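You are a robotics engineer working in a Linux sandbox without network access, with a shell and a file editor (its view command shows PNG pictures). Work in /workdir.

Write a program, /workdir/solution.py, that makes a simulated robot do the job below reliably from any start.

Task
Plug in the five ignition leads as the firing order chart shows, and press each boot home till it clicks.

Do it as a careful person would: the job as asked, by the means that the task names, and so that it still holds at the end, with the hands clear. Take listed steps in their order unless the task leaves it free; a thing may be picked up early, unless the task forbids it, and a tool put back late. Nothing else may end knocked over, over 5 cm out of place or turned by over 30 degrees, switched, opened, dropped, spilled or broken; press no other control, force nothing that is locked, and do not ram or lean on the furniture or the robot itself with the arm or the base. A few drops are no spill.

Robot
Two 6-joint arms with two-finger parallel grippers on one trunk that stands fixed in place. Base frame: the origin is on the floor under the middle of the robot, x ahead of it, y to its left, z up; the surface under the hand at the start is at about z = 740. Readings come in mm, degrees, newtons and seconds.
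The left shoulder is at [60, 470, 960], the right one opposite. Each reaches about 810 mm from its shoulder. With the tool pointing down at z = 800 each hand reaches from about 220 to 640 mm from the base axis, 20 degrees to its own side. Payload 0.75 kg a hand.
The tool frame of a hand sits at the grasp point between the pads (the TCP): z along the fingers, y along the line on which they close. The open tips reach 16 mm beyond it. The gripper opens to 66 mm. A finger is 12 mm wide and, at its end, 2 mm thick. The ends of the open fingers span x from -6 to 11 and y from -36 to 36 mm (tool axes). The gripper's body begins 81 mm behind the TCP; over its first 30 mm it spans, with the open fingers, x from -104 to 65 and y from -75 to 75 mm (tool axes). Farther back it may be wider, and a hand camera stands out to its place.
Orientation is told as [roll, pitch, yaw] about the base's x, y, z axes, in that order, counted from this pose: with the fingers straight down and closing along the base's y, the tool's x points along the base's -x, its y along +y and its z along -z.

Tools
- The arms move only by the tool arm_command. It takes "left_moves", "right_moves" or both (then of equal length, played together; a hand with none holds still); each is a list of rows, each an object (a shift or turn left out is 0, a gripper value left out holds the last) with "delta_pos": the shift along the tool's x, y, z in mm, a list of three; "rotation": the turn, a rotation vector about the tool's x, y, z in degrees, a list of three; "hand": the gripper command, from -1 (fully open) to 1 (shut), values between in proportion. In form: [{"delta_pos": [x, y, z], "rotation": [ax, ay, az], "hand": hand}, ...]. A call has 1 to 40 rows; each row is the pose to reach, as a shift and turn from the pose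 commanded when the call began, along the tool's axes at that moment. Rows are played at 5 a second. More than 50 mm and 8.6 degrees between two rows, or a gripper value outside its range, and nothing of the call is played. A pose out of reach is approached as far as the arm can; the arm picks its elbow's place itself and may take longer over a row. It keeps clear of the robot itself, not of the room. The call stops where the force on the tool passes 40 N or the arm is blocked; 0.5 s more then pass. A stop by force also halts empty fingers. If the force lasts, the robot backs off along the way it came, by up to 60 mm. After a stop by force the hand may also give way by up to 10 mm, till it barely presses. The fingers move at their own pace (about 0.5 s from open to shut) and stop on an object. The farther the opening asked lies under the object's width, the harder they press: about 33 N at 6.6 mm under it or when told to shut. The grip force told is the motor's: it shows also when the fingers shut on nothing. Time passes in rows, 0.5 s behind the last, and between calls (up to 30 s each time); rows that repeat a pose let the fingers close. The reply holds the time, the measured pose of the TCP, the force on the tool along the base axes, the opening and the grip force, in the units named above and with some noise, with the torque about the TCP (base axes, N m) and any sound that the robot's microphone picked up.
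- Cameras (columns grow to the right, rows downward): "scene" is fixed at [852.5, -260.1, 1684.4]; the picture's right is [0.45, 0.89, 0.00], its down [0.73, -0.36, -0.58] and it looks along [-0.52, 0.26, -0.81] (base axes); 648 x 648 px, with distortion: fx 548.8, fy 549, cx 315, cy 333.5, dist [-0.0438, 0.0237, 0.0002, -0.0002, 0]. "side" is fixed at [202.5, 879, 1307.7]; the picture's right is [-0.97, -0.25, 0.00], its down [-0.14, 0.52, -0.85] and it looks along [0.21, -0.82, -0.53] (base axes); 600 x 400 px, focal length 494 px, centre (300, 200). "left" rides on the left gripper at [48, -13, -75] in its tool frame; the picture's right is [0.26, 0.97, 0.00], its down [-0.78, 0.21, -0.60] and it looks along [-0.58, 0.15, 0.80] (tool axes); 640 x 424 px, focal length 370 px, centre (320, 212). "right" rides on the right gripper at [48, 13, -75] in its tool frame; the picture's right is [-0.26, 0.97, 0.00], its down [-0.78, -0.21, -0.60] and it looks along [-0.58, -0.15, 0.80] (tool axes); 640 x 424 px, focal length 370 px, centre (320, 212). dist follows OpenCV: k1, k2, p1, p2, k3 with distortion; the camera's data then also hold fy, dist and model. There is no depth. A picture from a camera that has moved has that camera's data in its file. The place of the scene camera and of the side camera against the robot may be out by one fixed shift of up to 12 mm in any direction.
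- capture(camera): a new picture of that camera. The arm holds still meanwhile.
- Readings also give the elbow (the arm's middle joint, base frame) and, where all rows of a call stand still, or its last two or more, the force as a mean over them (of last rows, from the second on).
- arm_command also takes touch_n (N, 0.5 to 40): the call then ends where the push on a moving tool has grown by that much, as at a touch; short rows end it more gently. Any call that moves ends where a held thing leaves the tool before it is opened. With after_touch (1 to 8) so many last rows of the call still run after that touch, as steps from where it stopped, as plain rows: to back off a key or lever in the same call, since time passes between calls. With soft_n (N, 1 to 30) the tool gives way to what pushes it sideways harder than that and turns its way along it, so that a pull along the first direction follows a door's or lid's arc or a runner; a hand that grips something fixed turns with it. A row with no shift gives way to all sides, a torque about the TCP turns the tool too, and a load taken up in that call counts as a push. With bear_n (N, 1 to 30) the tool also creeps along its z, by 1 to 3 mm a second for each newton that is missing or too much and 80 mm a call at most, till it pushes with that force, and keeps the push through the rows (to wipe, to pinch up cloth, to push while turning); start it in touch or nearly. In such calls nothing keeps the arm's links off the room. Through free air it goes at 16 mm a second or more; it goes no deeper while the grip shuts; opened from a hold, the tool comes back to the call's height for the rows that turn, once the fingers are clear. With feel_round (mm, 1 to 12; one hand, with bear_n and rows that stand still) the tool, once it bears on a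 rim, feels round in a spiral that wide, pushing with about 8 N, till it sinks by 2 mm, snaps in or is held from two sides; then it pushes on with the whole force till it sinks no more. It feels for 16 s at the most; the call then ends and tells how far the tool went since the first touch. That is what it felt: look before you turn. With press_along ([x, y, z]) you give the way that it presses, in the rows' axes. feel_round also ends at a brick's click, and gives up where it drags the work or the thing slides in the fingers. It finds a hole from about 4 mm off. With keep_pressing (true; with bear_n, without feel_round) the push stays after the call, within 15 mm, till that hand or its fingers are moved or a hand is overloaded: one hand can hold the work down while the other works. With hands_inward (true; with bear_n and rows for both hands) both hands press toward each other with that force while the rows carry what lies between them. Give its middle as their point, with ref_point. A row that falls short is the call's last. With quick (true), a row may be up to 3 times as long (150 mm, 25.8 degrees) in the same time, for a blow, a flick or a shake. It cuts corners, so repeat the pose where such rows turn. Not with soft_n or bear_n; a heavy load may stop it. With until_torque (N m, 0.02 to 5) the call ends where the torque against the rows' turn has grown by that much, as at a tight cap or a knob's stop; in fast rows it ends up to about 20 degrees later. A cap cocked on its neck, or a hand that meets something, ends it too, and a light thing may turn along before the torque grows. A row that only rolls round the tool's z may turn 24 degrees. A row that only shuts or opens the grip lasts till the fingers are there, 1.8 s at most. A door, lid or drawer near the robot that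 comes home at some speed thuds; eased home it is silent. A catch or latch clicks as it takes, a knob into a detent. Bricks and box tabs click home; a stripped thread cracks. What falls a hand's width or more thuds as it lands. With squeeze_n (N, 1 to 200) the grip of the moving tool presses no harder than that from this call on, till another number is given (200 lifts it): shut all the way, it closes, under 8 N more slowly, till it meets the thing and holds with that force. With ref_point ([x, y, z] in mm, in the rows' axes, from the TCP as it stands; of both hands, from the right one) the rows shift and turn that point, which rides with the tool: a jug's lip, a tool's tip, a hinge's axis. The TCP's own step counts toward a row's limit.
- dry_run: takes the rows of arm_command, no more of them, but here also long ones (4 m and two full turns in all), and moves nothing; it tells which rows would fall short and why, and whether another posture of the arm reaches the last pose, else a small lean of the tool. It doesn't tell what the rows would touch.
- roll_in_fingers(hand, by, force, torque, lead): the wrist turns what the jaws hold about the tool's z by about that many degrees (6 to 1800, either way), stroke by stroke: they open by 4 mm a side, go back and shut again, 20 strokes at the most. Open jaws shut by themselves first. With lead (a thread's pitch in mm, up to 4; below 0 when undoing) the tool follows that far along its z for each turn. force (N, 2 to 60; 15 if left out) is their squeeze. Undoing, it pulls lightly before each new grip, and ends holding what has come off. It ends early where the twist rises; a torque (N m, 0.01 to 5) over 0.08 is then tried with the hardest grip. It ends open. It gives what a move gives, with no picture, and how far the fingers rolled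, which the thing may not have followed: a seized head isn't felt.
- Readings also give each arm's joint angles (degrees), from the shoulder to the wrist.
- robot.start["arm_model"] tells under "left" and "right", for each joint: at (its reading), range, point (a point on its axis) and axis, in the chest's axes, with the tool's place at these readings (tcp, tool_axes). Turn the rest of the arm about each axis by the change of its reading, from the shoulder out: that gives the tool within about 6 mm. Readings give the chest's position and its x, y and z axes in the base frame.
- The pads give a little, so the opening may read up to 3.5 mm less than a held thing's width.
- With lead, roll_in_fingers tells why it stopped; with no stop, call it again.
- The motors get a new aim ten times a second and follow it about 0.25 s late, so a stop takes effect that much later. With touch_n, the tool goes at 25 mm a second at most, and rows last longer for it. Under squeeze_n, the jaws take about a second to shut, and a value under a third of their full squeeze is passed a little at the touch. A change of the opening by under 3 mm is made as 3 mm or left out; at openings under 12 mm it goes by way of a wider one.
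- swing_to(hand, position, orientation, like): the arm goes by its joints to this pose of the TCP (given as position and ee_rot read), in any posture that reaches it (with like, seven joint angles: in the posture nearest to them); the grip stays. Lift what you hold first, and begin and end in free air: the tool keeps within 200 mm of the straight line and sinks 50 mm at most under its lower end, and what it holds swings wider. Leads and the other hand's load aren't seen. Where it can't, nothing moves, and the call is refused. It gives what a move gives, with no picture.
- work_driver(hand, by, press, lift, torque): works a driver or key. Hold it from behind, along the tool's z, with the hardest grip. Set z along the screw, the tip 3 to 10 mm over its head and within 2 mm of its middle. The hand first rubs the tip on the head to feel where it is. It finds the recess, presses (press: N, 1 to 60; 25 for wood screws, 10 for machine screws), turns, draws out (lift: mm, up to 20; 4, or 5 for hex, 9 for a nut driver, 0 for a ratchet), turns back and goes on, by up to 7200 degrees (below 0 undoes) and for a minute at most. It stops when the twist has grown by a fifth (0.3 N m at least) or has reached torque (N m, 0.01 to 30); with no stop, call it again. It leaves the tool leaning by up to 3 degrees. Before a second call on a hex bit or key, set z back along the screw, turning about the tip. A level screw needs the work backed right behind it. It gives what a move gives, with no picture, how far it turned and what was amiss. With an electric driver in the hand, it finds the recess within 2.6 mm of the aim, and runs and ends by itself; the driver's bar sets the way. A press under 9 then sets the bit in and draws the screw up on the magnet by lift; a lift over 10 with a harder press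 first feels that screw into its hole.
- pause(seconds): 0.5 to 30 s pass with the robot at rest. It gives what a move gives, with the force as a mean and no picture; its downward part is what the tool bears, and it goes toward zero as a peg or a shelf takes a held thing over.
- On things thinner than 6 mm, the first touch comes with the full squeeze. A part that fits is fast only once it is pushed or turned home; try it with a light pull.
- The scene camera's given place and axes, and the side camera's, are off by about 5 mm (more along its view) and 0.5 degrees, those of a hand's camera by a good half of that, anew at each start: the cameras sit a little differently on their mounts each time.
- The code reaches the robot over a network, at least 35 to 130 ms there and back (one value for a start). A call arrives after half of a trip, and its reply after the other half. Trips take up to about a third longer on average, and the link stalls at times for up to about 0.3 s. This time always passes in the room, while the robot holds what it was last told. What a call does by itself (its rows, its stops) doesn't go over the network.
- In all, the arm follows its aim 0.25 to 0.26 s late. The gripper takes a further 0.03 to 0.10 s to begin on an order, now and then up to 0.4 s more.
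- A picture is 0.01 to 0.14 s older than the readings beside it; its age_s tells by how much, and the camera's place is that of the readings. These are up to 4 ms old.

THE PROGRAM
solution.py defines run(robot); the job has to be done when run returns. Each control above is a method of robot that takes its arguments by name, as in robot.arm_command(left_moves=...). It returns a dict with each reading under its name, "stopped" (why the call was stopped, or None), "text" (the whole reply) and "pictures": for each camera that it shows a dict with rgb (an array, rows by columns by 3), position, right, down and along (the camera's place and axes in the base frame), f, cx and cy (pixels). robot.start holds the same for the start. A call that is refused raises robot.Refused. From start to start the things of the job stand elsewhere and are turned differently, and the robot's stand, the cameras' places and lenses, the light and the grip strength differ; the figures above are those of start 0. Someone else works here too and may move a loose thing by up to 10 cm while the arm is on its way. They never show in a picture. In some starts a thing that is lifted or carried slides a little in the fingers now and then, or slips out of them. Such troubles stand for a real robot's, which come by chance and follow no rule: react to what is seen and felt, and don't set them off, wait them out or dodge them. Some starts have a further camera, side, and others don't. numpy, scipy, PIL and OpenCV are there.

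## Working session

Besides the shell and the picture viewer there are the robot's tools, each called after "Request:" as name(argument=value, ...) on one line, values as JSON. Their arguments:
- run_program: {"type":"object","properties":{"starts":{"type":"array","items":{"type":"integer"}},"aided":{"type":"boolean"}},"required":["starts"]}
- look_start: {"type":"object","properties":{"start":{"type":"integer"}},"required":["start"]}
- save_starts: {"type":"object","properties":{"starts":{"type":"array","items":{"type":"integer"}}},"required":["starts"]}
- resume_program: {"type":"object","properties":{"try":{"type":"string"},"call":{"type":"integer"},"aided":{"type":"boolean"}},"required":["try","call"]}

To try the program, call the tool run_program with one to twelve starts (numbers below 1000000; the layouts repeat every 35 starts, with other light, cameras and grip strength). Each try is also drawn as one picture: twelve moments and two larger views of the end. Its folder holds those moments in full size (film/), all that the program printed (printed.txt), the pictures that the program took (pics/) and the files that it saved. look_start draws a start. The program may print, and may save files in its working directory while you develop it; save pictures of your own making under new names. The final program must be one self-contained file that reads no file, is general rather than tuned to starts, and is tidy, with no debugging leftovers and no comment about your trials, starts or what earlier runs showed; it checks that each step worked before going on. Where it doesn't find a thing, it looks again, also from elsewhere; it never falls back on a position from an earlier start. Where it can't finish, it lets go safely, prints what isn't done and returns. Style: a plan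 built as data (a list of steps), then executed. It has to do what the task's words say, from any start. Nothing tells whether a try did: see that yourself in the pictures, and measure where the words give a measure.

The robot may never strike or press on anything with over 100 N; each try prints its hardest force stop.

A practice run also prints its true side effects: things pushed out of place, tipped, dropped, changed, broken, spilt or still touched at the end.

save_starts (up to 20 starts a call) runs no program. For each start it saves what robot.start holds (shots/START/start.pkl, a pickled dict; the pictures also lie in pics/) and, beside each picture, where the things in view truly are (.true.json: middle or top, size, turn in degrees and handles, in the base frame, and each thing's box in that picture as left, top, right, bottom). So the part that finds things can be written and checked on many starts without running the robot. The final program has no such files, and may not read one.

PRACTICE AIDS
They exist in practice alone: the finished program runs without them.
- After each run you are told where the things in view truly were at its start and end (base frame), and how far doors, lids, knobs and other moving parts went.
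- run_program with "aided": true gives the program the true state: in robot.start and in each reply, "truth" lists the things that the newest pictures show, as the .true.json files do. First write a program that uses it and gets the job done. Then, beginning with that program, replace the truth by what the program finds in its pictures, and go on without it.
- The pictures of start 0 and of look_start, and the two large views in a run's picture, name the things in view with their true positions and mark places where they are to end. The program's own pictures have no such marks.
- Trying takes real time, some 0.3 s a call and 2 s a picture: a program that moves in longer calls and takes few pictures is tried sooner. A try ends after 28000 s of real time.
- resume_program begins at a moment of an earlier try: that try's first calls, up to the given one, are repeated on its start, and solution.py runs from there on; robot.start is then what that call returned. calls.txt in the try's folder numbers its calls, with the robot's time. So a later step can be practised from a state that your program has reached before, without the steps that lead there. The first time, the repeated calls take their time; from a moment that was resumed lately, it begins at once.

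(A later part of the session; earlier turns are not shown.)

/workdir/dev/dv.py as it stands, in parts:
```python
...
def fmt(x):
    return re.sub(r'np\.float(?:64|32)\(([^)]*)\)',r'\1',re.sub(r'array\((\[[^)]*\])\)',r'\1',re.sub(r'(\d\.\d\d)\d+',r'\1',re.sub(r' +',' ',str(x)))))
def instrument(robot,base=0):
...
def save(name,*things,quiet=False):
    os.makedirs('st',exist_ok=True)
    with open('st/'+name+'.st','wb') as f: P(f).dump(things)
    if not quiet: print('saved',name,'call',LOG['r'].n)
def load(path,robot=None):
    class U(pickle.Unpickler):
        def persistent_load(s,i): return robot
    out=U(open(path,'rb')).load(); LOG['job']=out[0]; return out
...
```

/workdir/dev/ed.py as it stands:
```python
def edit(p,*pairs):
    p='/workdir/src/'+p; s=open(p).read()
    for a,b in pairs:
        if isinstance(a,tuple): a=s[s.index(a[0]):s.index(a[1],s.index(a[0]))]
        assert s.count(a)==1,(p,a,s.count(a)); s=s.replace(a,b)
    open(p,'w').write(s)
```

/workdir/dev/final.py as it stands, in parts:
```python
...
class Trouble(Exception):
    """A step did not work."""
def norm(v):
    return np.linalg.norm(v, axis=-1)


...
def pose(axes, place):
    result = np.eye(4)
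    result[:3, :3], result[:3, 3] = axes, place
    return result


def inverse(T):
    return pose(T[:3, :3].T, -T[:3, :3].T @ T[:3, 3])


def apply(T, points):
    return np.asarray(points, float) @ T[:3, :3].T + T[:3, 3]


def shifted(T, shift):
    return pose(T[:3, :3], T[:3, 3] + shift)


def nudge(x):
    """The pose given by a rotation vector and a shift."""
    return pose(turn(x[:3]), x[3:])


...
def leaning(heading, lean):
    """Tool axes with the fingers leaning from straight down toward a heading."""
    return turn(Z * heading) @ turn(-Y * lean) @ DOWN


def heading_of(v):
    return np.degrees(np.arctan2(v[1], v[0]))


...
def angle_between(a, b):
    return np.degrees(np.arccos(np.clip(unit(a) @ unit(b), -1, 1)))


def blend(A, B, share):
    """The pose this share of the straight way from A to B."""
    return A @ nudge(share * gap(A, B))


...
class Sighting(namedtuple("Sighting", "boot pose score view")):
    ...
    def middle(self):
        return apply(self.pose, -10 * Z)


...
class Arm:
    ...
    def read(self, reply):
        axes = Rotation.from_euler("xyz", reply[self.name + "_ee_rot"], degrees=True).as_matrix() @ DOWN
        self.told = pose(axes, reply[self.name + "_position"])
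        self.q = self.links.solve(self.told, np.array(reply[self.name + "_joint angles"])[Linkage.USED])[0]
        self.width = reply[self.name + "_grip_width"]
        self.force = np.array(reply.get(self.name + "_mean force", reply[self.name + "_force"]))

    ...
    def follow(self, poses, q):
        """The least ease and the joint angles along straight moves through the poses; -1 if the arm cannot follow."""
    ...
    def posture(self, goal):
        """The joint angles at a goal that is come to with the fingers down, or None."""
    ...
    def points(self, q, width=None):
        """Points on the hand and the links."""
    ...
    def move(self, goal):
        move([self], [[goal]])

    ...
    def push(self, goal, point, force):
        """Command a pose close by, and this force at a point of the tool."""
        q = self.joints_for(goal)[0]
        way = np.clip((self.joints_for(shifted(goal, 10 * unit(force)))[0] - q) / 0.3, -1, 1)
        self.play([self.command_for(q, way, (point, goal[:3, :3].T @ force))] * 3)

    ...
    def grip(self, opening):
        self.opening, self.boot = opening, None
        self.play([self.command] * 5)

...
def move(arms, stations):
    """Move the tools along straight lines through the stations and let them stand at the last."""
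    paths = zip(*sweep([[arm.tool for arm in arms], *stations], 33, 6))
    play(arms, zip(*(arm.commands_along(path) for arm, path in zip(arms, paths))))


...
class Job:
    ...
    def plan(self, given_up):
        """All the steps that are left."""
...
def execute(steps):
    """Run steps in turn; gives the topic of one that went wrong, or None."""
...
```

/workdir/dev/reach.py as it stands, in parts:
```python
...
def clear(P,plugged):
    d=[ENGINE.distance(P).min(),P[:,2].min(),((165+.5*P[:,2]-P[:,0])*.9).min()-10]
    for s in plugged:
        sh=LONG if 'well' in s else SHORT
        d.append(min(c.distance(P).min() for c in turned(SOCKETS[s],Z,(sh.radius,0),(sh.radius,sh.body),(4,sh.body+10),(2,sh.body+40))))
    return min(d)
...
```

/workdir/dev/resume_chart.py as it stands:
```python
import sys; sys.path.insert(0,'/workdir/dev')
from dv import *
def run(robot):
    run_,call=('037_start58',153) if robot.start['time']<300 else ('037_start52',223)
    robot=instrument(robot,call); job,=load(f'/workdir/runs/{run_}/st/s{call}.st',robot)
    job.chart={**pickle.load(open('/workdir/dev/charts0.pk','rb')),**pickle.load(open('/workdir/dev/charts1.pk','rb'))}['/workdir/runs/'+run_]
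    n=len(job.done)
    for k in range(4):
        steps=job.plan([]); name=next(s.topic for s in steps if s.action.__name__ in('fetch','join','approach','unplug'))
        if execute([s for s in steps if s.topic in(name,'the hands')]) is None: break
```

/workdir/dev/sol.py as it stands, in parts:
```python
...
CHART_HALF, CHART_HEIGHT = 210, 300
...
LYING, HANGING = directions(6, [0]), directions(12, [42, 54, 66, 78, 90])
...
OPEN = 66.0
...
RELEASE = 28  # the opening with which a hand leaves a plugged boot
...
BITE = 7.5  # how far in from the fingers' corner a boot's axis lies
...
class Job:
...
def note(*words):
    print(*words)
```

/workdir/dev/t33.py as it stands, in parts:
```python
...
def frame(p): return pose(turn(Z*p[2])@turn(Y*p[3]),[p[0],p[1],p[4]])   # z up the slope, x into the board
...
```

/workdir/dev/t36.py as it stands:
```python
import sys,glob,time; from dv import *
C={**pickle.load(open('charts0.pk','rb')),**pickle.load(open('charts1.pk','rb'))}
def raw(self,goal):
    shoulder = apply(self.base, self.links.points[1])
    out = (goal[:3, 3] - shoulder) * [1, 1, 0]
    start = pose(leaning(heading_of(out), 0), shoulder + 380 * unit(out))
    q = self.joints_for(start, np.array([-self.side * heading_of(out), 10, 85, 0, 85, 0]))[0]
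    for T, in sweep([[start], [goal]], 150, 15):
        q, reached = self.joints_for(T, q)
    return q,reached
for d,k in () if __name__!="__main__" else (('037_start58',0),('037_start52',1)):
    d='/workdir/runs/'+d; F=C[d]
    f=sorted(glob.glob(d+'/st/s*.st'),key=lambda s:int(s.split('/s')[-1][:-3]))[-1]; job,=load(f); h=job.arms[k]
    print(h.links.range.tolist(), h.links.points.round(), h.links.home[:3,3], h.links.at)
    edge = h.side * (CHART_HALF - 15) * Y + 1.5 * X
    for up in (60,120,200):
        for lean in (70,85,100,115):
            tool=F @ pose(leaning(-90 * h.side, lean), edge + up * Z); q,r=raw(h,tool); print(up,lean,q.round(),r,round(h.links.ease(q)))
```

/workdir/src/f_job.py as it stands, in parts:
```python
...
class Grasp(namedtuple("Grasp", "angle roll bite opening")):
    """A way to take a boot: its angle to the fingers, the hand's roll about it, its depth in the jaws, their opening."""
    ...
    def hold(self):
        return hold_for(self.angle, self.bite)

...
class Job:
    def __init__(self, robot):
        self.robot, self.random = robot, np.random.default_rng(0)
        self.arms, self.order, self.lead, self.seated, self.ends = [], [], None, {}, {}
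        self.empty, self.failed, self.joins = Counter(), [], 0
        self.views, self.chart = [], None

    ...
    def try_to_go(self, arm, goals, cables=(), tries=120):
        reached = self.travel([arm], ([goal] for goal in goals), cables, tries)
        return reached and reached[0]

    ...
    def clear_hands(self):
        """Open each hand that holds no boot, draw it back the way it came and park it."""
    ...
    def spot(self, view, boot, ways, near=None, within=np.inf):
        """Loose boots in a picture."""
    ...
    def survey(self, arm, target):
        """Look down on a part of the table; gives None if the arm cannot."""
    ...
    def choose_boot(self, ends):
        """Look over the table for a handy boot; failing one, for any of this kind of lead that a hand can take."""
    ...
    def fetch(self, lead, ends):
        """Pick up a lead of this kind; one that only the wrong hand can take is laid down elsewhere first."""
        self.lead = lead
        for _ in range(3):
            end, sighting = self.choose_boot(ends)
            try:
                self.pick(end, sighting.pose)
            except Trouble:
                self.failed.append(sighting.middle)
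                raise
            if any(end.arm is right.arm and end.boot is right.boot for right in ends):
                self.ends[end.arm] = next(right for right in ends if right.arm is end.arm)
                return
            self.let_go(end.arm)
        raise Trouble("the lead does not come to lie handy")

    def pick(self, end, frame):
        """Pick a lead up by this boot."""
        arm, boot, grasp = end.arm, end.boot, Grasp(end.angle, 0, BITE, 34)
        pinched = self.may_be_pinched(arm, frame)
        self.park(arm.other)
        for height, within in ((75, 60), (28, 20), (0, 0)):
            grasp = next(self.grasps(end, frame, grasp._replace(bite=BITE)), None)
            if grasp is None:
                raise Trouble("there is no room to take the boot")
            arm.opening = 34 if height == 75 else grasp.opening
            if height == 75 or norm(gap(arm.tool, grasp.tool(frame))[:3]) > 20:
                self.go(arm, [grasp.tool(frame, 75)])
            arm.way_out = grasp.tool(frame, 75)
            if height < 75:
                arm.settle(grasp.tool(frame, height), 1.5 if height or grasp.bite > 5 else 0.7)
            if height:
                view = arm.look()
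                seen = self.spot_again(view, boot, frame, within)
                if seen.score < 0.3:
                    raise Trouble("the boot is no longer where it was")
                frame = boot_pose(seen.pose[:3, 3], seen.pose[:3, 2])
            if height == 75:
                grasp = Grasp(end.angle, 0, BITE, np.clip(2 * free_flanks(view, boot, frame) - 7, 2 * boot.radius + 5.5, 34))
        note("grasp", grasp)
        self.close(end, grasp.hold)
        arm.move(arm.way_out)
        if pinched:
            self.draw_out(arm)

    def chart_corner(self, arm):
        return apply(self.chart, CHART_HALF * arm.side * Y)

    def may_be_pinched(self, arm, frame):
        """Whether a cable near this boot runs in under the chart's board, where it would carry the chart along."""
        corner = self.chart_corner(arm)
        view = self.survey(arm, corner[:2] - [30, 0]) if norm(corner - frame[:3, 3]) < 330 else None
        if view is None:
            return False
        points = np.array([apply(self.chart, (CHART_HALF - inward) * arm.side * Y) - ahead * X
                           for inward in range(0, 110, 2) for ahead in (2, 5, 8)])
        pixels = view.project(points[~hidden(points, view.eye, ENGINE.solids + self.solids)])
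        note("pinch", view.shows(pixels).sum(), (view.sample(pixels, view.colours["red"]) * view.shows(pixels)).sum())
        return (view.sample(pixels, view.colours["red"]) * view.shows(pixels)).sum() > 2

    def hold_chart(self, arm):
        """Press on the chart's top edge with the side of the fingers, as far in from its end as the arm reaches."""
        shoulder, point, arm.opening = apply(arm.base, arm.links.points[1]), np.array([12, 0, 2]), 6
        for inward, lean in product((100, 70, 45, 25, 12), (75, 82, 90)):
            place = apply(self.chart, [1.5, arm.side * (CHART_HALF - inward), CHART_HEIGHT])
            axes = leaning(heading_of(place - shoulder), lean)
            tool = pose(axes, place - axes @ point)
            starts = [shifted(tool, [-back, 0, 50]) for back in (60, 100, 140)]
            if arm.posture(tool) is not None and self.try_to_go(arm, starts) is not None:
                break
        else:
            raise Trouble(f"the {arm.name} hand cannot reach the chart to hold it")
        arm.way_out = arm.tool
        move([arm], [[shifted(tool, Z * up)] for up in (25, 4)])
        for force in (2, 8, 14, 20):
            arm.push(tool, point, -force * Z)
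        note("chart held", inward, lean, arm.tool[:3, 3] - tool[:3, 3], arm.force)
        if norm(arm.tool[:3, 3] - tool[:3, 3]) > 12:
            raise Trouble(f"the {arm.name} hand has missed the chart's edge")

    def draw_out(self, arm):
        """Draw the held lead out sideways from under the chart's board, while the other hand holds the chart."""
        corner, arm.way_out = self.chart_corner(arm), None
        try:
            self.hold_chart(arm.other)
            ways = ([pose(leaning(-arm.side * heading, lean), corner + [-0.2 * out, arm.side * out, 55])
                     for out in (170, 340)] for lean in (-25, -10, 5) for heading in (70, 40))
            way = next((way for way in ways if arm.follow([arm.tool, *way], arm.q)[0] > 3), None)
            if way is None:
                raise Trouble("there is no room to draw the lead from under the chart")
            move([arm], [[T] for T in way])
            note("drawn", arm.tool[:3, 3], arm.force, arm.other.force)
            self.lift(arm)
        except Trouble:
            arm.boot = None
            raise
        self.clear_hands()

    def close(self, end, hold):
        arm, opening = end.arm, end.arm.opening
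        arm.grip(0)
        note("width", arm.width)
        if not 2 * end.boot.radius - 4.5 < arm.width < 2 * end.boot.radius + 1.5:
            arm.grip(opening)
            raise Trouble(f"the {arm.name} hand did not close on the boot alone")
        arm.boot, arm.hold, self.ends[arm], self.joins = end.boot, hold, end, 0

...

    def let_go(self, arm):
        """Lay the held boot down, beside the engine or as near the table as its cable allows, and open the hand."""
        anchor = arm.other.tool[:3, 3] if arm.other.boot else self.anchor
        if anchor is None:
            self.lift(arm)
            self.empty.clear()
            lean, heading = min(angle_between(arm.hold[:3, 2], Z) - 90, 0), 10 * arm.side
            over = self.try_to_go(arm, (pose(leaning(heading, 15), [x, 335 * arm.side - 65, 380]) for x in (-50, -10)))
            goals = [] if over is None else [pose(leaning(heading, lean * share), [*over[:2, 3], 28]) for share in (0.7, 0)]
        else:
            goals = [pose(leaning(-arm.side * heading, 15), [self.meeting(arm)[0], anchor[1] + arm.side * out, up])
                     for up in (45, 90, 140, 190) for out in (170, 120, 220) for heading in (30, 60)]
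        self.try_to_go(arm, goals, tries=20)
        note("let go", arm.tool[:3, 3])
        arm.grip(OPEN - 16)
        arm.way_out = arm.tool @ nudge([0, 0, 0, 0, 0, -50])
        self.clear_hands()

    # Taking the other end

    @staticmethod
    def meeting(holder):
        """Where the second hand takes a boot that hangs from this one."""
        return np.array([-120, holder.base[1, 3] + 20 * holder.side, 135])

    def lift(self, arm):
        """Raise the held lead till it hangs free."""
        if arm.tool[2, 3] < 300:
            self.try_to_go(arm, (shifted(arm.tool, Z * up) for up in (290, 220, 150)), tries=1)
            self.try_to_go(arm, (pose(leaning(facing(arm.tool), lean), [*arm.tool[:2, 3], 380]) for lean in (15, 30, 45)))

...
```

```bash
cd /workdir/dev; cat ed.py; python3 - <<'E'
from ed import edit
edit('f_job.py',
('''        arm.move(arm.way_out)
        if pinched:
            self.draw_out(arm)
''','''        if pinched:
            self.draw_out(arm)
        else:
            arm.move(arm.way_out)
'''),
(('    def hold_chart(self, arm):','    def close(self, end, hold):'),'''    def hold_chart(self, arm):
        """Press on the chart's top edge with the side of the fingers; tells whether the arm gets there."""
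        shoulder, point, arm.opening = apply(arm.base, arm.links.points[1]), np.array([12, 0, 2]), 6
        for inward, lean in product((100, 70, 45, 25, 15, 9), (75, 78, 82, 90)):
            place = apply(self.chart, [1.5, arm.side * (CHART_HALF - inward), CHART_HEIGHT])
            axes = leaning(heading_of(place - shoulder), lean)
            tool = pose(axes, place - axes @ point)
            starts = [shifted(tool, [-back, 0, 50]) for back in (60, 100, 140)]
            if arm.posture(tool) is not None and self.try_to_go(arm, starts) is not None:
                break
        else:
            return False
        arm.way_out = arm.tool
        move([arm], [[shifted(tool, Z * up)] for up in (25, 4)])
        for force in (2, 8, 14, 20):
            arm.push(tool, point, -force * Z)
            note("chart held", inward, lean, arm.tool[:3, 3] - tool[:3, 3], arm.force)
            if arm.tool[2, 3] < tool[2, 3] - 8:
                raise Trouble(f"the {arm.name} hand has missed the chart's edge")
        return True

    def draw_out(self, arm):
        """Draw the held lead out sideways from under the chart's board, while the other hand holds the chart."""
        corner = self.chart_corner(arm)
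        ways = ([arm.way_out] + [pose(leaning(-arm.side * heading, lean), corner + [-0.2 * out, arm.side * out, 55])
                                 for out in (170, 340)] for lean in (-25, -10, 5) for heading in (70, 40))
        way = next((way for way in ways if arm.follow([arm.tool, *way], arm.q)[0] > 3), None)
        try:
            if way is None or not self.hold_chart(arm.other):
                # A cable that merely touches the board is clear of it after this.
                arm.move(shifted(arm.tool, [-20, 0, 3]))
                raise Trouble("the lead lies against the chart, and the chart cannot be held")
            arm.way_out = None
            move([arm], [[T] for T in way])
            note("drawn", arm.tool[:3, 3], arm.force, arm.other.force)
            self.lift(arm)
        except Trouble:
            arm.grip(RELEASE)
            raise
        self.clear_hands()

'''),
(('    def let_go(self, arm):','    # Taking the other end'),'''    def lay_down(self, arm):
        """Lower the held boot beside the engine, or as near the table as its cable allows."""
        anchor = arm.other.tool[:3, 3] if arm.other.boot else self.anchor
        if anchor is None:
            self.lift(arm)
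            lean, heading = min(angle_between(arm.hold[:3, 2], Z) - 90, 0), 10 * arm.side
            over = self.try_to_go(arm, (pose(leaning(heading, 15), [x, 335 * arm.side - 65, 380]) for x in (-50, -10)))
            goals = [] if over is None else [pose(leaning(heading, lean * share), [*over[:2, 3], 28]) for share in (0.7, 0)]
        else:
            goals = [pose(leaning(-arm.side * heading, 15), [self.meeting(arm)[0], anchor[1] + arm.side * out, up])
                     for up in (45, 90, 140, 190) for out in (170, 120, 220) for heading in (30, 60)]
        self.try_to_go(arm, goals, tries=20)

    def let_go(self, arm):
        """Lay the held boot down; the hand opens even if it is stopped on its way."""
        self.empty.clear()
        try:
            self.lay_down(arm)
        finally:
            note("let go", arm.tool[:3, 3])
            arm.way_out = arm.tool @ nudge([0, 0, 0, 0, 0, -50])
            arm.grip(OPEN - 16)
        self.clear_hands()

'''))
E
sh build.sh; grep -n "def hold_chart" -A48 ../src/f_job.py | head -70; cp resume_chart.py ../solution.py
```

```text
def edit(p,*pairs):
    p='/workdir/src/'+p; s=open(p).read()
    for a,b in pairs:
        if isinstance(a,tuple): a=s[s.index(a[0]):s.index(a[1],s.index(a[0]))]
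        assert s.count(a)==1,(p,a,s.count(a)); s=s.replace(a,b)
    open(p,'w').write(s)
334:    def hold_chart(self, arm):
335-        """Press on the chart's top edge with the side of the fingers; tells whether the arm gets there."""
336-        shoulder, point, arm.opening = apply(arm.base, arm.links.points[1]), np.array([12, 0, 2]), 6
337-        for inward, lean in product((100, 70, 45, 25, 15, 9), (75, 78, 82, 90)):
338-            place = apply(self.chart, [1.5, arm.side * (CHART_HALF - inward), CHART_HEIGHT])
339-            axes = leaning(heading_of(place - shoulder), lean)
340-            tool = pose(axes, place - axes @ point)
341-            starts = [shifted(tool, [-back, 0, 50]) for back in (60, 100, 140)]
342-            if arm.posture(tool) is not None and self.try_to_go(arm, starts) is not None:
343-                break
344-        else:
345-            return False
346-        arm.way_out = arm.tool
347-        move([arm], [[shifted(tool, Z * up)] for up in (25, 4)])
348-        for force in (2, 8, 14, 20):
349-            arm.push(tool, point, -force * Z)
350-            note("chart held", inward, lean, arm.tool[:3, 3] - tool[:3, 3], arm.force)
351-            if arm.tool[2, 3] < tool[2, 3] - 8:
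352-                raise Trouble(f"the {arm.name} hand has missed the chart's edge")
353-        return True
354-
355-    def draw_out(self, arm):
356-        """Draw the held lead out sideways from under the chart's board, while the other hand holds the chart."""
357-        corner = self.chart_corner(arm)
358-        ways = ([arm.way_out] + [pose(leaning(-arm.side * heading, lean), corner + [-0.2 * out, arm.side * out, 55])
359-                                 for out in (170, 340)] for lean in (-25, -10, 5) for heading in (70, 40))
360-        way = next((way for way in ways if arm.follow([arm.tool, *way], arm.q)[0] > 3), None)
361-        try:
362-            if way is None or not self.hold_chart(arm.other):
363-                # A cable that merely touches the board is clear of it after this.
364-                arm.move(shifted(arm.tool, [-20, 0, 3]))
365-                raise Trouble("the lead lies against the chart, and the chart cannot be held")
366-            arm.way_out = None
367-            move([arm], [[T] for T in way])
368-            note("drawn", arm.tool[:3, 3], arm.force, arm.other.force)
369-            self.lift(arm)
370-        except Trouble:
371-            arm.grip(RELEASE)
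372-            raise
373-        self.clear_hands()
374-
375-    def close(self, end, hold):
376-        arm, opening = end.arm, end.arm.opening
377-        arm.grip(0)
378-        note("width", arm.width)
379-        if not 2 * end.boot.radius - 4.5 < arm.width < 2 * end.boot.radius + 1.5:
380-            arm.grip(opening)
381-            raise Trouble(f"the {arm.name} hand did not close on the boot alone")
382-        arm.boot, arm.hold, self.ends[arm], self.joins = end.boot, hold, end, 0
```

```bash
cd /workdir/dev; python3 - <<'E'
from ed import edit
edit('f_job.py',
('''                # A cable that merely touches the board is clear of it after this.
                arm.move(shifted(arm.tool, [-20, 0, 3]))
''','''                self.tugs += 1
                if self.tugs < 3:  # a cable that merely touches the board is clear of it after a short tug
                    arm.move(shifted(arm.tool, [-15, 0, 3]))
'''),
('''        self.empty, self.failed, self.joins = Counter(), [], 0
''','''        self.empty, self.failed, self.joins, self.tugs = Counter(), [], 0, 0
'''))
E
sh build.sh; sed -i 's/    n=len(job.done)/    job.tugs=0/' resume_chart.py; cp resume_chart.py ../solution.py
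```

```text
(no output)
```

Request:
resume_program(try="037_start52", call=223)

```text
start 52: the program ran to its end; ended at 553 s after 63 calls; force stops 1, the hardest at 53 N; side effects: ignition chart is still touched; picture: runs/047_start52/film.png
truly, at the start (base frame, mm): red ignition lead middle [531.0, 514.0, 744.0]; red short boot middle [405.0, 499.0, 748.0], turned 108.0 degrees; red long boot middle [410.0, 446.0, 749.0], turned 108.0 degrees; red ignition lead middle [498.0, 339.0, 746.0]; red short boot middle [374.0, 363.0, 748.0], turned 91.0 degrees; red long boot middle [363.0, 311.0, 749.0], turned 90.0 degrees; red ignition lead middle [442.0, -242.0, 744.0]; red short boot middle [326.0, -193.0, 748.0], turned 79.0 degrees; red long boot middle [304.0, -242.0, 749.0], turned 78.0 degrees; red ignition lead middle [477.0, -457.0, 744.0]; red short boot middle [382.0, -374.0, 748.0], turned 60.0 degrees; red long boot middle [346.0, -413.0, 749.0], turned 60.0 degrees; black ignition lead middle [268.0, 86.0, 744.0]; black short boot middle [263.0, 243.0, 748.0], turned 2.0 degrees; black short boot middle [274.0, -71.0, 748.0], turned -178.0 degrees; firing order chart middle [668.0, 144.0, 874.0], turned -89.0 degrees
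truly, at the end (base frame, mm): red ignition lead middle [404.0, 564.0, 744.0]; red short boot middle [325.0, 466.0, 748.0], turned 152.0 degrees; red long boot middle [350.0, 438.0, 749.0], turned 148.0 degrees; red ignition lead middle [440.0, 423.0, 751.0]; red short boot middle [366.0, 516.0, 749.0], turned -156.0 degrees; red long boot middle [369.0, 475.0, 772.0], turned -54.0 degrees; red ignition lead middle [476.0, 72.0, 953.0]; red short boot middle [424.0, 136.0, 843.0], turned 51.0 degrees; red long boot middle [508.0, 7.0, 811.0], turned 96.0 degrees; red ignition lead middle [469.0, 1.0, 949.0]; red short boot middle [424.0, 84.0, 843.0], turned 107.0 degrees; red long boot middle [508.0, -78.0, 811.0], turned 90.0 degrees; black ignition lead middle [268.0, 86.0, 744.0]; black short boot middle [263.0, 243.0, 748.0], turned 2.0 degrees; black short boot middle [274.0, -71.0, 748.0], turned -178.0 degrees; firing order chart middle [253.0, 230.0, 877.0], turned 50.0 degrees
```

```bash
cd /workdir; cat runs/047_start52/log.txt | cut -c1-200 | head -40
```

```text
== the hands clear_hands call 223 t=390 cpu=0
== red lead 2 fetch call 223 t=390 cpu=0
route ['left'] 1 0 47.92
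v0@225 survey left 40 [(1.0, 1.0, [-20.45, 201.62, 9.03])]
route ['left'] 1 0 46.22
v1@227 pinch 165 10.45
route ['left'] 1 0 67.27
v2@229 refind [-0.28 -0.07 -0. 0.6 1.37 -0.92] [1.0]
v3@232 refind [-0.45 0. -0. 0.32 -0.12 -0.29] [0.93]
grasp Grasp(angle=np.int64(49), roll=0, bite=7.5, opening=34.0)
width 16.3
route ['right'] 1 0 189.09
chart held 15 78 [ 0.27 -3.55 -1.33] [9.4 7.06 2.78]
chart held 15 78 [-0.02 -3.44 -1.61] [-0.39 -0.32 5.16]
chart held 15 78 [ 0.01 -3.37 -1.71] [ 7.64 5.05 10.04]
chart held 15 78 [-0.38 -3.29 -1.7 ] [-0.77 0.54 13.71]
drawn [100.23 582.38 60.46] [-0.6 0. -1.8] [1.3 1.6 2.9]
route ['left'] 1 0 94.77
route ['right'] 1 0 168.40
== red lead 2 join call 244 t=436 cpu=2
route ['left'] 1 13 266.76
route ['right'] 1 0 109.44
v4@248 hang []
route ['right'] 1 0 43.65
v5@250 hang []
route ['right'] 1 39 96.72
v6@252 hang []
route ['right'] 1 39 66.45
v7@254 hang []
red lead 2: the hanging boot is not to be seen
== the hands clear_hands call 254 t=0 cpu=5
route ['right'] 1 0 103.49
== red lead 2 join call 255 t=466 cpu=5
route ['left'] 1 0 68.35
route ['left'] 1 0 128.03
route ['left'] 1 0 324.17
route ['left'] 1 0 162.75
route ['left'] 1 0 21.38
route ['right'] 1 0 109.35
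v8@263 hang []
```

View /workdir/runs/047_start52/film.png

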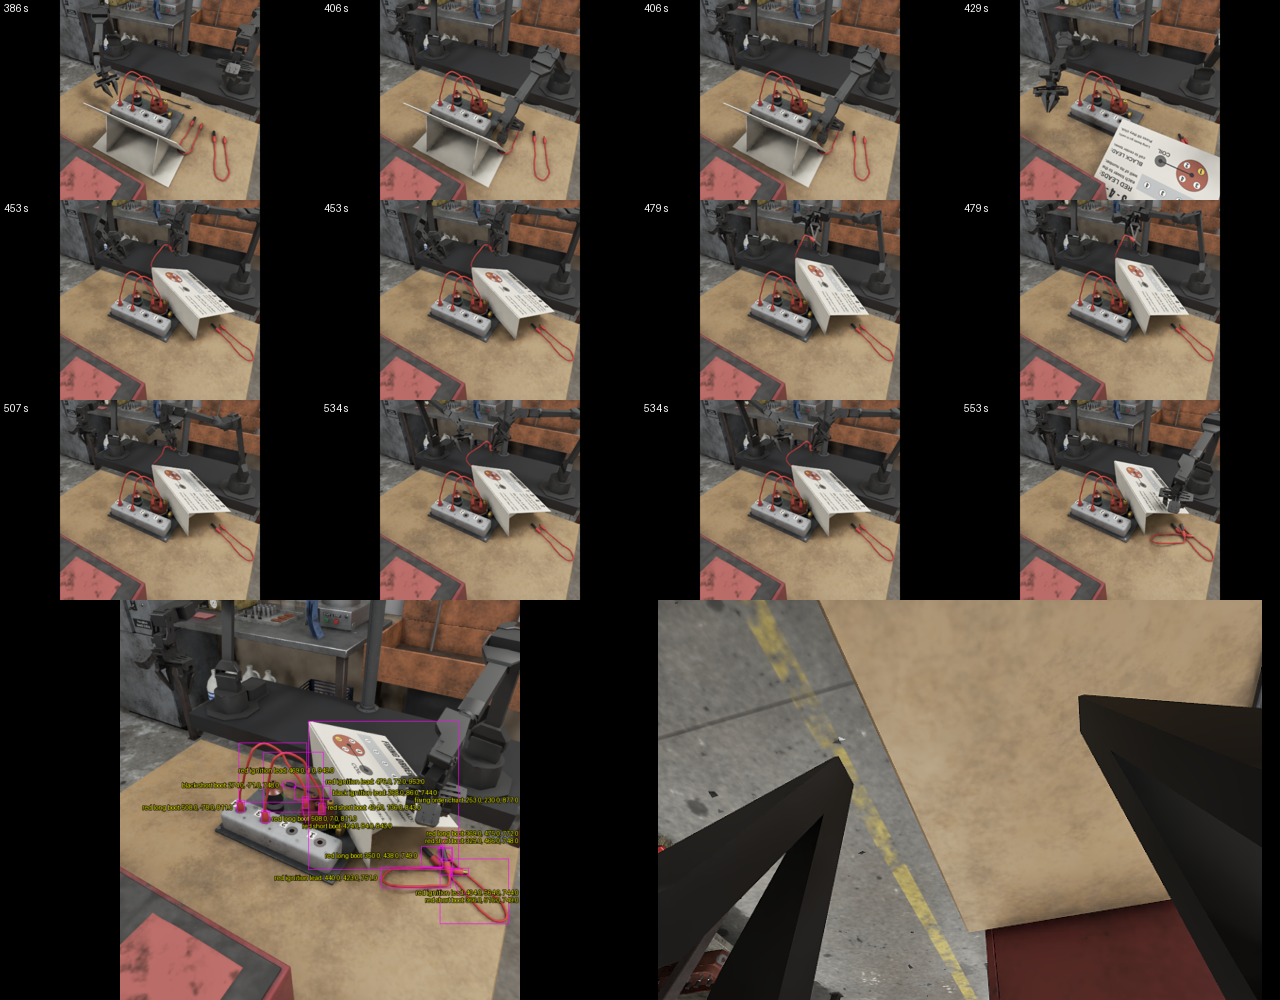

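```bash
cd /workdir/dev; cat ../runs/047_start52/calls.txt | sed -n 223,248p | tr '\n' ';'; python3 - <<'E'
from dv import *
from t36 import C
np.set_printoptions(precision=1,suppress=True,linewidth=200)
for run,src,c0,k in (('047_start52','037_start52',223,1),):
    job,=load(f'/workdir/runs/{src}/st/s{c0}.st'); F=C['/workdir/runs/'+src]; h=job.arms[k]
    for n,(c,a,r) in enumerate(rec.load('/workdir/runs/'+run)[:24]):
        if c=='arm_command':
            h.read(r); h.other.read(r); p=apply(inverse(F),apply(h.tool,[[12,0,2],[7.5,0,16]]))
            print(n,[(k,len(v)) for k,v in a.items()],p[0],h.force,h.other.tool[:3,3],h.other.force,r['stopped'],r.get('heard'))
E
```

```text
223 390.1 s arm_command;224 393.5 s arm_command;225 393.6 s capture;226 396.4 s arm_command;227 396.5 s capture;228 399.6 s arm_command;229 399.7 s capture;230 401.4 s arm_command;231 402.8 s arm_command;232 402.8 s capture;233 404.3 s arm_command;234 406.1 s arm_command;235 410.8 s arm_command;236 414.1 s arm_command;237 415.3 s arm_command;238 416.5 s arm_command;239 417.7 s arm_command;240 419.1 s arm_command;241 425.1 s arm_command;242 428.6 s arm_command;243 431.6 s arm_command;244 436.1 s arm_command;245 443.4 s arm_command;246 445.0 s pause;247 449.7 s arm_command;248 449.8 s capture;1 [('left_moves', 10)] [-368.7 -565.   113.4] [-0.4 -0.7  0.7] [-58.5 181.7 290.3] [-0.4  0.5 -1.2] None None
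3 [('left_moves', 10)] [-368.7 -565.   113.4] [-0.4 -0.7  0. ] [ 72.8 219.1 281.6] [ 2.8 -0.6 -1.5] None None
5 [('left_moves', 12)] [-368.7 -565.   113.4] [-1.3 -0.7 -1.4] [-12.4 202.1  89.9] [ 2.8  0.1 -0.7] None None
7 [('left_moves', 5)] [-368.7 -565.   113.5] [-1.2 -0.4 -0.7] [-11.3 202.   44.4] [-2.2  1.4 -1.8] None None
8 [('left_moves', 4)] [-368.6 -565.   113.6] [-0.8 -0.7 -0.4] [ -9.7 201.   46.4] [-0.6  0.6 -0.3] None None
10 [('left_moves', 4)] [-368.6 -565.   113.6] [-0.2 -0.5 -0.1] [-10.5 201.   18.1] [-4.3  2.  -0.7] None None
11 [('left_moves', 5)] [-368.7 -565.   113.6] [-0.9 -0.5 -0.5] [-10.4 201.3  18.3] [ 0.  -0.2 -0.1] None None
12 [('right_moves', 19)] [-143.1 -193.9  273.5] [-0.6 -0.7 -0.8] [-10.3 201.2  18.4] [ 1.2 -0.1 -0.2] None None
13 [('right_moves', 11)] [  -5.4 -198.   313.4] [-1.7 -1.2  2.6] [-10.3 201.2  18.5] [ 0.4 -1.  -0.1] None None
14 [('right_moves', 3)] [   2.3 -198.6  298.9] [9.4 7.1 2.8] [-10.3 201.2  18.5] [ 0.3 -0.1  0.5] None None
15 [('right_moves', 3)] [   2.1 -198.4  298.5] [-0.4 -0.3  5.2] [-10.3 201.2  18.6] [ 0.5 -0.2  0.3] None None
16 [('right_moves', 3)] [   2.2 -198.4  298.4] [ 7.6  5.  10. ] [-10.3 201.1  18.7] [0.  0.2 0.1] None None
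17 [('right_moves', 3)] [   1.8 -198.2  298.2] [-0.8  0.5 13.7] [-10.3 201.1  18.8] [ 0.9 -0.1 -0.2] None None
18 [('left_moves', 27)] [  21.6 -199.6  260.9] [1.3 1.6 2.9] [100.2 582.4  60.5] [-0.6  0.  -1.8] None None
19 [('left_moves', 14)] [  22.1 -199.7  259.5] [0.2 0.2 2. ] [103.2 581.7 346.4] [8.1 2.4 1.8] None None
20 [('right_moves', 11)] [-143.1 -196.   276.5] [ 4.   2.7 -2.3] [103.  582.1 346.6] [8.5 2.6 2. ] None None
21 [('right_moves', 19)] [-369.  -564.6  113.5] [ 0.7 -0.3 -0.9] [102.9 582.2 347. ] [7.1 1.4 0.2] None None
22 [('left_moves', 32)] [-369.1 -564.7  113.5] [ 0.8 -0.3 -1.4] [-170.2  -13.   346.2] [ 1.   0.6 -3.1] None None
```

```bash
cd /workdir; cat > solution.py <<'E'
import sys; sys.path.insert(0,'/workdir/dev')
from dv import *
def run(robot):
    run_,call=('037_start52',223)
    robot=instrument(robot,call); job,=load(f'/workdir/runs/{run_}/st/s{call}.st',robot); job.tugs=0
    job.chart={**pickle.load(open('/workdir/dev/charts0.pk','rb')),**pickle.load(open('/workdir/dev/charts1.pk','rb'))}['/workdir/runs/'+run_]
    def draw_out(self,arm):
        corner=self.chart_corner(arm)
        ways = ([arm.way_out] + [pose(leaning(-arm.side * heading, lean), corner + [-0.2 * out, arm.side * out, 55])
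                                 for out in (170, 340)] for lean in (-25, -10, 5) for heading in (70, 40))
        way = next((way for way in ways if arm.follow([arm.tool, *way], arm.q)[0] > 3), None)
        self.hold_chart(arm.other); robot.capture(camera='scene'); save('held',job)
        for T in [way[0],blend(way[0],way[1],.5),way[1]]+[blend(way[1],way[2],k/8) for k in range(1,9)]:
            arm.move(T); robot.capture(camera='scene'); print(fmt(arm.tool[:3,3]),fmt(arm.force),fmt(apply(inverse(job.chart),apply(arm.other.tool,[12,0,2]))),fmt(arm.other.force))
        raise Cap
    Job.draw_out=draw_out
    steps=job.plan([]); name=next(s.topic for s in steps if s.action.__name__ in('fetch',))
    try: execute([s for s in steps if s.topic in(name,'the hands')])
    except Cap: pass
E
```

```text
(no output)
```

Request:
resume_program(try="037_start52", call=223)

```text
start 52: the program ran to its end; ended at 442 s after 40 calls; force stops 0; side effects: spark lead b is still touched; ignition chart is still touched; picture: runs/048_start52/film.png
truly, at the start (base frame, mm): red ignition lead middle [531.0, 514.0, 744.0]; red short boot middle [405.0, 499.0, 748.0], turned 108.0 degrees; red long boot middle [410.0, 446.0, 749.0], turned 108.0 degrees; red ignition lead middle [498.0, 339.0, 746.0]; red short boot middle [374.0, 363.0, 748.0], turned 91.0 degrees; red long boot middle [363.0, 311.0, 749.0], turned 90.0 degrees; red ignition lead middle [442.0, -242.0, 744.0]; red short boot middle [326.0, -193.0, 748.0], turned 79.0 degrees; red long boot middle [304.0, -242.0, 749.0], turned 78.0 degrees; red ignition lead middle [477.0, -457.0, 744.0]; red short boot middle [382.0, -374.0, 748.0], turned 60.0 degrees; red long boot middle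 [346.0, -413.0, 749.0], turned 60.0 degrees; black ignition lead middle [268.0, 86.0, 744.0]; black short boot middle [263.0, 243.0, 748.0], turned 2.0 degrees; black short boot middle [274.0, -71.0, 748.0], turned -178.0 degrees; firing order chart middle [668.0, 144.0, 874.0], turned -89.0 degrees
truly, at the end (base frame, mm): red ignition lead middle [531.0, 515.0, 744.0]; red short boot middle [405.0, 499.0, 748.0], turned 109.0 degrees; red long boot middle [411.0, 446.0, 749.0], turned 111.0 degrees; red ignition lead middle [555.0, 491.0, 794.0]; red short boot middle [479.0, 461.0, 750.0], turned -20.0 degrees; red long boot middle [508.0, 671.0, 785.0], turned -19.0 degrees; red ignition lead middle [476.0, 72.0, 953.0]; red short boot middle [424.0, 136.0, 843.0], turned 51.0 degrees; red long boot middle [508.0, 7.0, 811.0], turned 96.0 degrees; red ignition lead middle [469.0, 1.0, 949.0]; red short boot middle [424.0, 84.0, 843.0], turned 107.0 degrees; red long boot middle [508.0, -78.0, 811.0], turned 90.0 degrees; black ignition lead middle [268.0, 86.0, 744.0]; black short boot middle [263.0, 243.0, 748.0], turned 2.0 degrees; black short boot middle [274.0, -71.0, 748.0], turned -178.0 degrees; firing order chart middle [665.0, 189.0, 905.0], turned -92.0 degrees
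```

```bash
cd /workdir; tail -17 runs/048_start52/log.txt | cut -c1-200; cat > dev/ps.py <<'E'
import cv2,numpy as np,glob,sys
d=sys.argv[1]; x0,y0,x1,y1=map(int,sys.argv[2].split(',')); w=int(sys.argv[3]); skip=int(sys.argv[4]) if len(sys.argv)>4 else 0
fs=sorted(glob.glob(f'/workdir/runs/{d}/pics/*scene.png'),key=lambda f:int(f.split('/')[-1].split('_')[0]))[skip:][:12]
W=1560//w
ims=[cv2.resize(cv2.imread(f)[y0:y1,x0:x1],(W,W*(y1-y0)//(x1-x0)),interpolation=cv2.INTER_CUBIC) for f in fs]
for im,f in zip(ims,fs): cv2.putText(im,f.split('/')[-1],(5,15),0,.5,(0,255,0))
while len(ims)%w: ims.append(ims[0]*0)
cv2.imwrite('/workdir/v/a.png',np.vstack([np.hstack(ims[k:k+w]) for k in range(0,len(ims),w)]))
E
ls runs/048_start52/pics | grep scene.png | tr '\n' ' '; python3 dev/ps.py 048_start52 40,270,648,648 3 1
```

```text
route ['right'] 1 0 189.09
chart held 15 78 [ 0.43 -4.68 -1.36] [8.59 5.79 3.38]
chart held 15 78 [ 0.64 -4.6 -1.47] [6.27 4.99 6.14]
chart held 15 78 [ 0.31 -4.48 -1.67] [-2.59 -3.48 8.71]
chart held 15 78 [-0.2 -4.37 -1.76] [-7.3 -4.62 12.54]
saved held call 241
[ -4.98 204.73 90.29] [ 7.2 -1.3 -5.7] [ 2.18 -199.78 298.6 ] [-6.1 -3.3 11.9]
[ 62.37 308.37 76.8 ] [ 2.1 0. -1. ] [ 2.25 -199.59 298.3 ] [-6.1 -3.7 13.2]
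[137.28 392.05 58.51] [ 6.3 -6.8 -4.5] [ 1.41 -197.71 297.82] [-3.6 -0.5 13.3]
[131.97 413.38 58.53] [-0.8 -6.1 -4.1] [ -1.21 -193.14 296.42] [-3.3 -1.2 13.1]
[130.21 433.39 59.51] [ 4.4 -7.1 -2. ] [ -2.8 -189.86 295.5 ] [-2.4 1.2 13.1]
[127. 453.28 60.15] [ 0.5 -7.6 -2.5] [ -5.25 -184.87 294.2 ] [-3.6 0.5 13. ]
[125.13 468.88 60.04] [ 2.2 -8.3 -1.7] [ -7.73 -180.8 292.54] [-2.2 2.4 12. ]
[123.03 486.31 60.43] [ 3.4 -9.3 -0.7] [ -9.15 -177.87 291.13] [-2.2 2. 13.1]
[120.96 499.25 60.12] [ -1.8 -11.2 -0.8] [ -9.11 -177.89 291.15] [-2.2 2.8 12.7]
[120.22 517.8 59.66] [ 1.8 -12.5 -0.4] [ -9.22 -177.64 291.1 ] [-2.5 2.7 13. ]
[117.34 542.15 61.66] [ -5.6 -13.9 1.5] [ -9.33 -177.35 290.92] [-2.3 3.2 13.6]
282_scene.png 284_scene.png 286_scene.png 288_scene.png 290_scene.png 292_scene.png 294_scene.png 296_scene.png 298_scene.png 300_scene.png 302_scene.png 304_scene.png 
```

View /workdir/v/a.png

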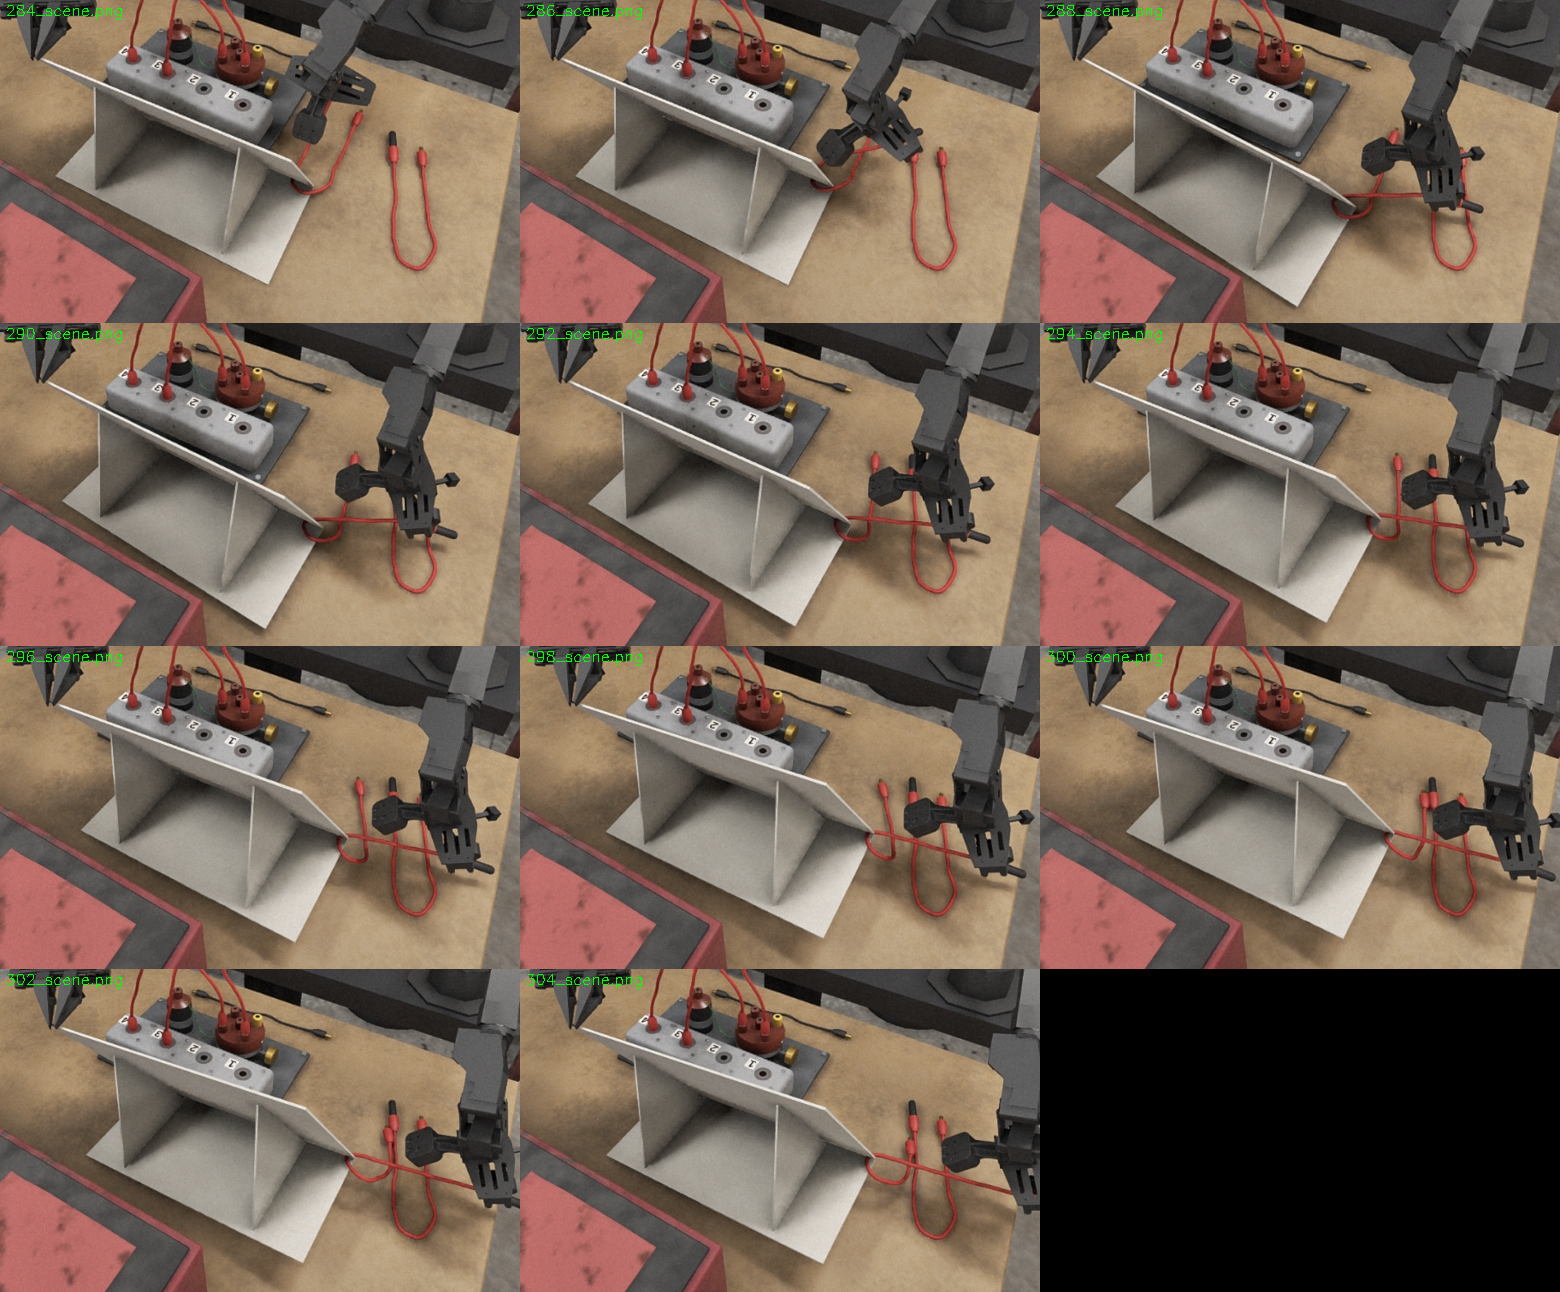

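```bash
cd /workdir/dev; grep -n "survey\|grasp\|held\|drawn" ../runs/042_start58/log.txt | head -8; python3 - <<'E'
from ed import edit
edit('f_job.py',
('''            end, sighting = self.choose_boot(ends)
            try:
                self.pick(end, sighting.pose)
''','''            end, sighting = self.choose_boot(ends)
            pinched = self.may_be_pinched(end.arm, sighting.pose)
            if pinched:
                end, sighting = self.outer_boot(ends, end, sighting)
            try:
                self.pick(end, sighting.pose)
                if pinched:
                    self.draw_out(end.arm)
                else:
                    end.arm.move(end.arm.way_out)
'''),
('''        """Pick a lead up by this boot."""
        arm, boot, grasp = end.arm, end.boot, Grasp(end.angle, 0, BITE, 34)
        pinched = self.may_be_pinched(arm, frame)
''','''        """Close the hand round a boot that lies here."""
        arm, boot, grasp = end.arm, end.boot, Grasp(end.angle, 0, BITE, 34)
'''),
('''        if pinched:
            self.draw_out(arm)
        else:
            arm.move(arm.way_out)

''','''
    # Freeing a lead from under the chart

'''),
('''        """Whether a cable near this boot runs in under the chart's board, where it would carry the chart along."""
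''','''        """Whether this boot's cable runs in under the chart's board, where it would carry the chart along."""
'''),
('''if norm(corner - frame[:3, 3]) < 330 else None''','''if norm(corner - apply(frame, -190 * Z)) < 120 else None'''),
('''    def hold_chart(self, arm):''','''    def outer_boot(self, ends, end, sighting):
        """The outer one of this lead's boots; drawn by the inner one, the cable would hook round the board's corner."""
        arm, place, other = end.arm, sighting.middle, next(other for other in ends if other.boot is not end.boot)
        views = [view for view in (sighting.view, self.survey(arm, place[:2] + [0, 40 * arm.side])) if view]
        found = [(other._replace(arm=arm), seen) for view in views for seen in self.spot(view, other.boot, LYING, place, 75)]
        note("outer", [(s.middle, s.score) for _, s in found])
        return max([(end, sighting)] + found, key=lambda choice: arm.side * choice[1].middle[1] + 20 * choice[1].score)

    def hold_chart(self, arm):'''),
('''        ways = ([arm.way_out] + [pose(leaning(-arm.side * heading, lean), corner + [-0.2 * out, arm.side * out, 55])
                                 for out in (170, 340)] for lean in (-25, -10, 5) for heading in (70, 40))
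''','''        ways = ([shifted(arm.tool, 15 * (X + Z))]
                + [pose(leaning(-arm.side * heading, lean), corner + [-0.3 * out, arm.side * out, 15 + up])
                   for out in (170, 340)] for lean, up in ((-35, 12), (-25, 25), (-10, 38), (5, 45)) for heading in (70, 40))
'''))
E
sh build.sh; cd ..; python3 - <<'E'
s=open('solution.py').read()
a=s.index('        ways = (');b=s.index('        way = next')
s=s[:a]+'''        ways = ([shifted(arm.tool, 15 * (X + Z))]
                + [pose(leaning(-arm.side * heading, lean), corner + [-0.3 * out, arm.side * out, 15 + up])
                   for out in (170, 340)] for lean, up in ((-35, 12), (-25, 25), (-10, 38), (5, 45)) for heading in (70, 40))
'''+s[b:]
open('solution.py','w').write(s); open('dev/steps_chart.py','w').write(s)
E
```

```text
4:v0@155 survey right 40 [(1.0, 0.98, [ -27.38, -331.2 , 8.7 ])]
10:grasp Grasp(angle=np.int64(49), roll=0, bite=7.5, opening=34.0)
13:chart held 45 75 [-0.5 0.83 0.43] [ 5.07 -6.66 13.95]
14:drawn [ 105.2 -669.95 61.05] [ 4. -0.8 -1. ] [ 3.3 -1.2 13.6]
```

Request:
resume_program(try="037_start52", call=223)

```text
start 52: the program ran to its end; ended at 443 s after 43 calls; force stops 0; side effects: spark lead a is still touched; ignition chart is still touched; picture: runs/049_start52/film.png
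truly, at the start (base frame, mm): red ignition lead middle [531.0, 514.0, 744.0]; red short boot middle [405.0, 499.0, 748.0], turned 108.0 degrees; red long boot middle [410.0, 446.0, 749.0], turned 108.0 degrees; red ignition lead middle [498.0, 339.0, 746.0]; red short boot middle [374.0, 363.0, 748.0], turned 91.0 degrees; red long boot middle [363.0, 311.0, 749.0], turned 90.0 degrees; red ignition lead middle [442.0, -242.0, 744.0]; red short boot middle [326.0, -193.0, 748.0], turned 79.0 degrees; red long boot middle [304.0, -242.0, 749.0], turned 78.0 degrees; red ignition lead middle [477.0, -457.0, 744.0]; red short boot middle [382.0, -374.0, 748.0], turned 60.0 degrees; red long boot middle [346.0, -413.0, 749.0], turned 60.0 degrees; black ignition lead middle [268.0, 86.0, 744.0]; black short boot middle [263.0, 243.0, 748.0], turned 2.0 degrees; black short boot middle [274.0, -71.0, 748.0], turned -178.0 degrees; firing order chart middle [668.0, 144.0, 874.0], turned -89.0 degrees
truly, at the end (base frame, mm): red ignition lead middle [533.0, 517.0, 744.0]; red short boot middle [405.0, 499.0, 748.0], turned 109.0 degrees; red long boot middle [414.0, 453.0, 749.0], turned 106.0 degrees; red ignition lead middle [492.0, 509.0, 750.0]; red short boot middle [460.0, 705.0, 764.0], turned 21.0 degrees; red long boot middle [383.0, 328.0, 749.0], turned 145.0 degrees; red ignition lead middle [476.0, 72.0, 953.0]; red short boot middle [424.0, 136.0, 843.0], turned 51.0 degrees; red long boot middle [508.0, 7.0, 811.0], turned 96.0 degrees; red ignition lead middle [469.0, 1.0, 949.0]; red short boot middle [424.0, 84.0, 843.0], turned 107.0 degrees; red long boot middle [508.0, -78.0, 811.0], turned 90.0 degrees; black ignition lead middle [268.0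, 86.0, 744.0]; black short boot middle [263.0, 243.0, 748.0], turned 2.0 degrees; black short boot middle [274.0, -71.0, 748.0], turned -178.0 degrees; firing order chart middle [658.0, 173.0, 883.0], turned -89.0 degrees
```

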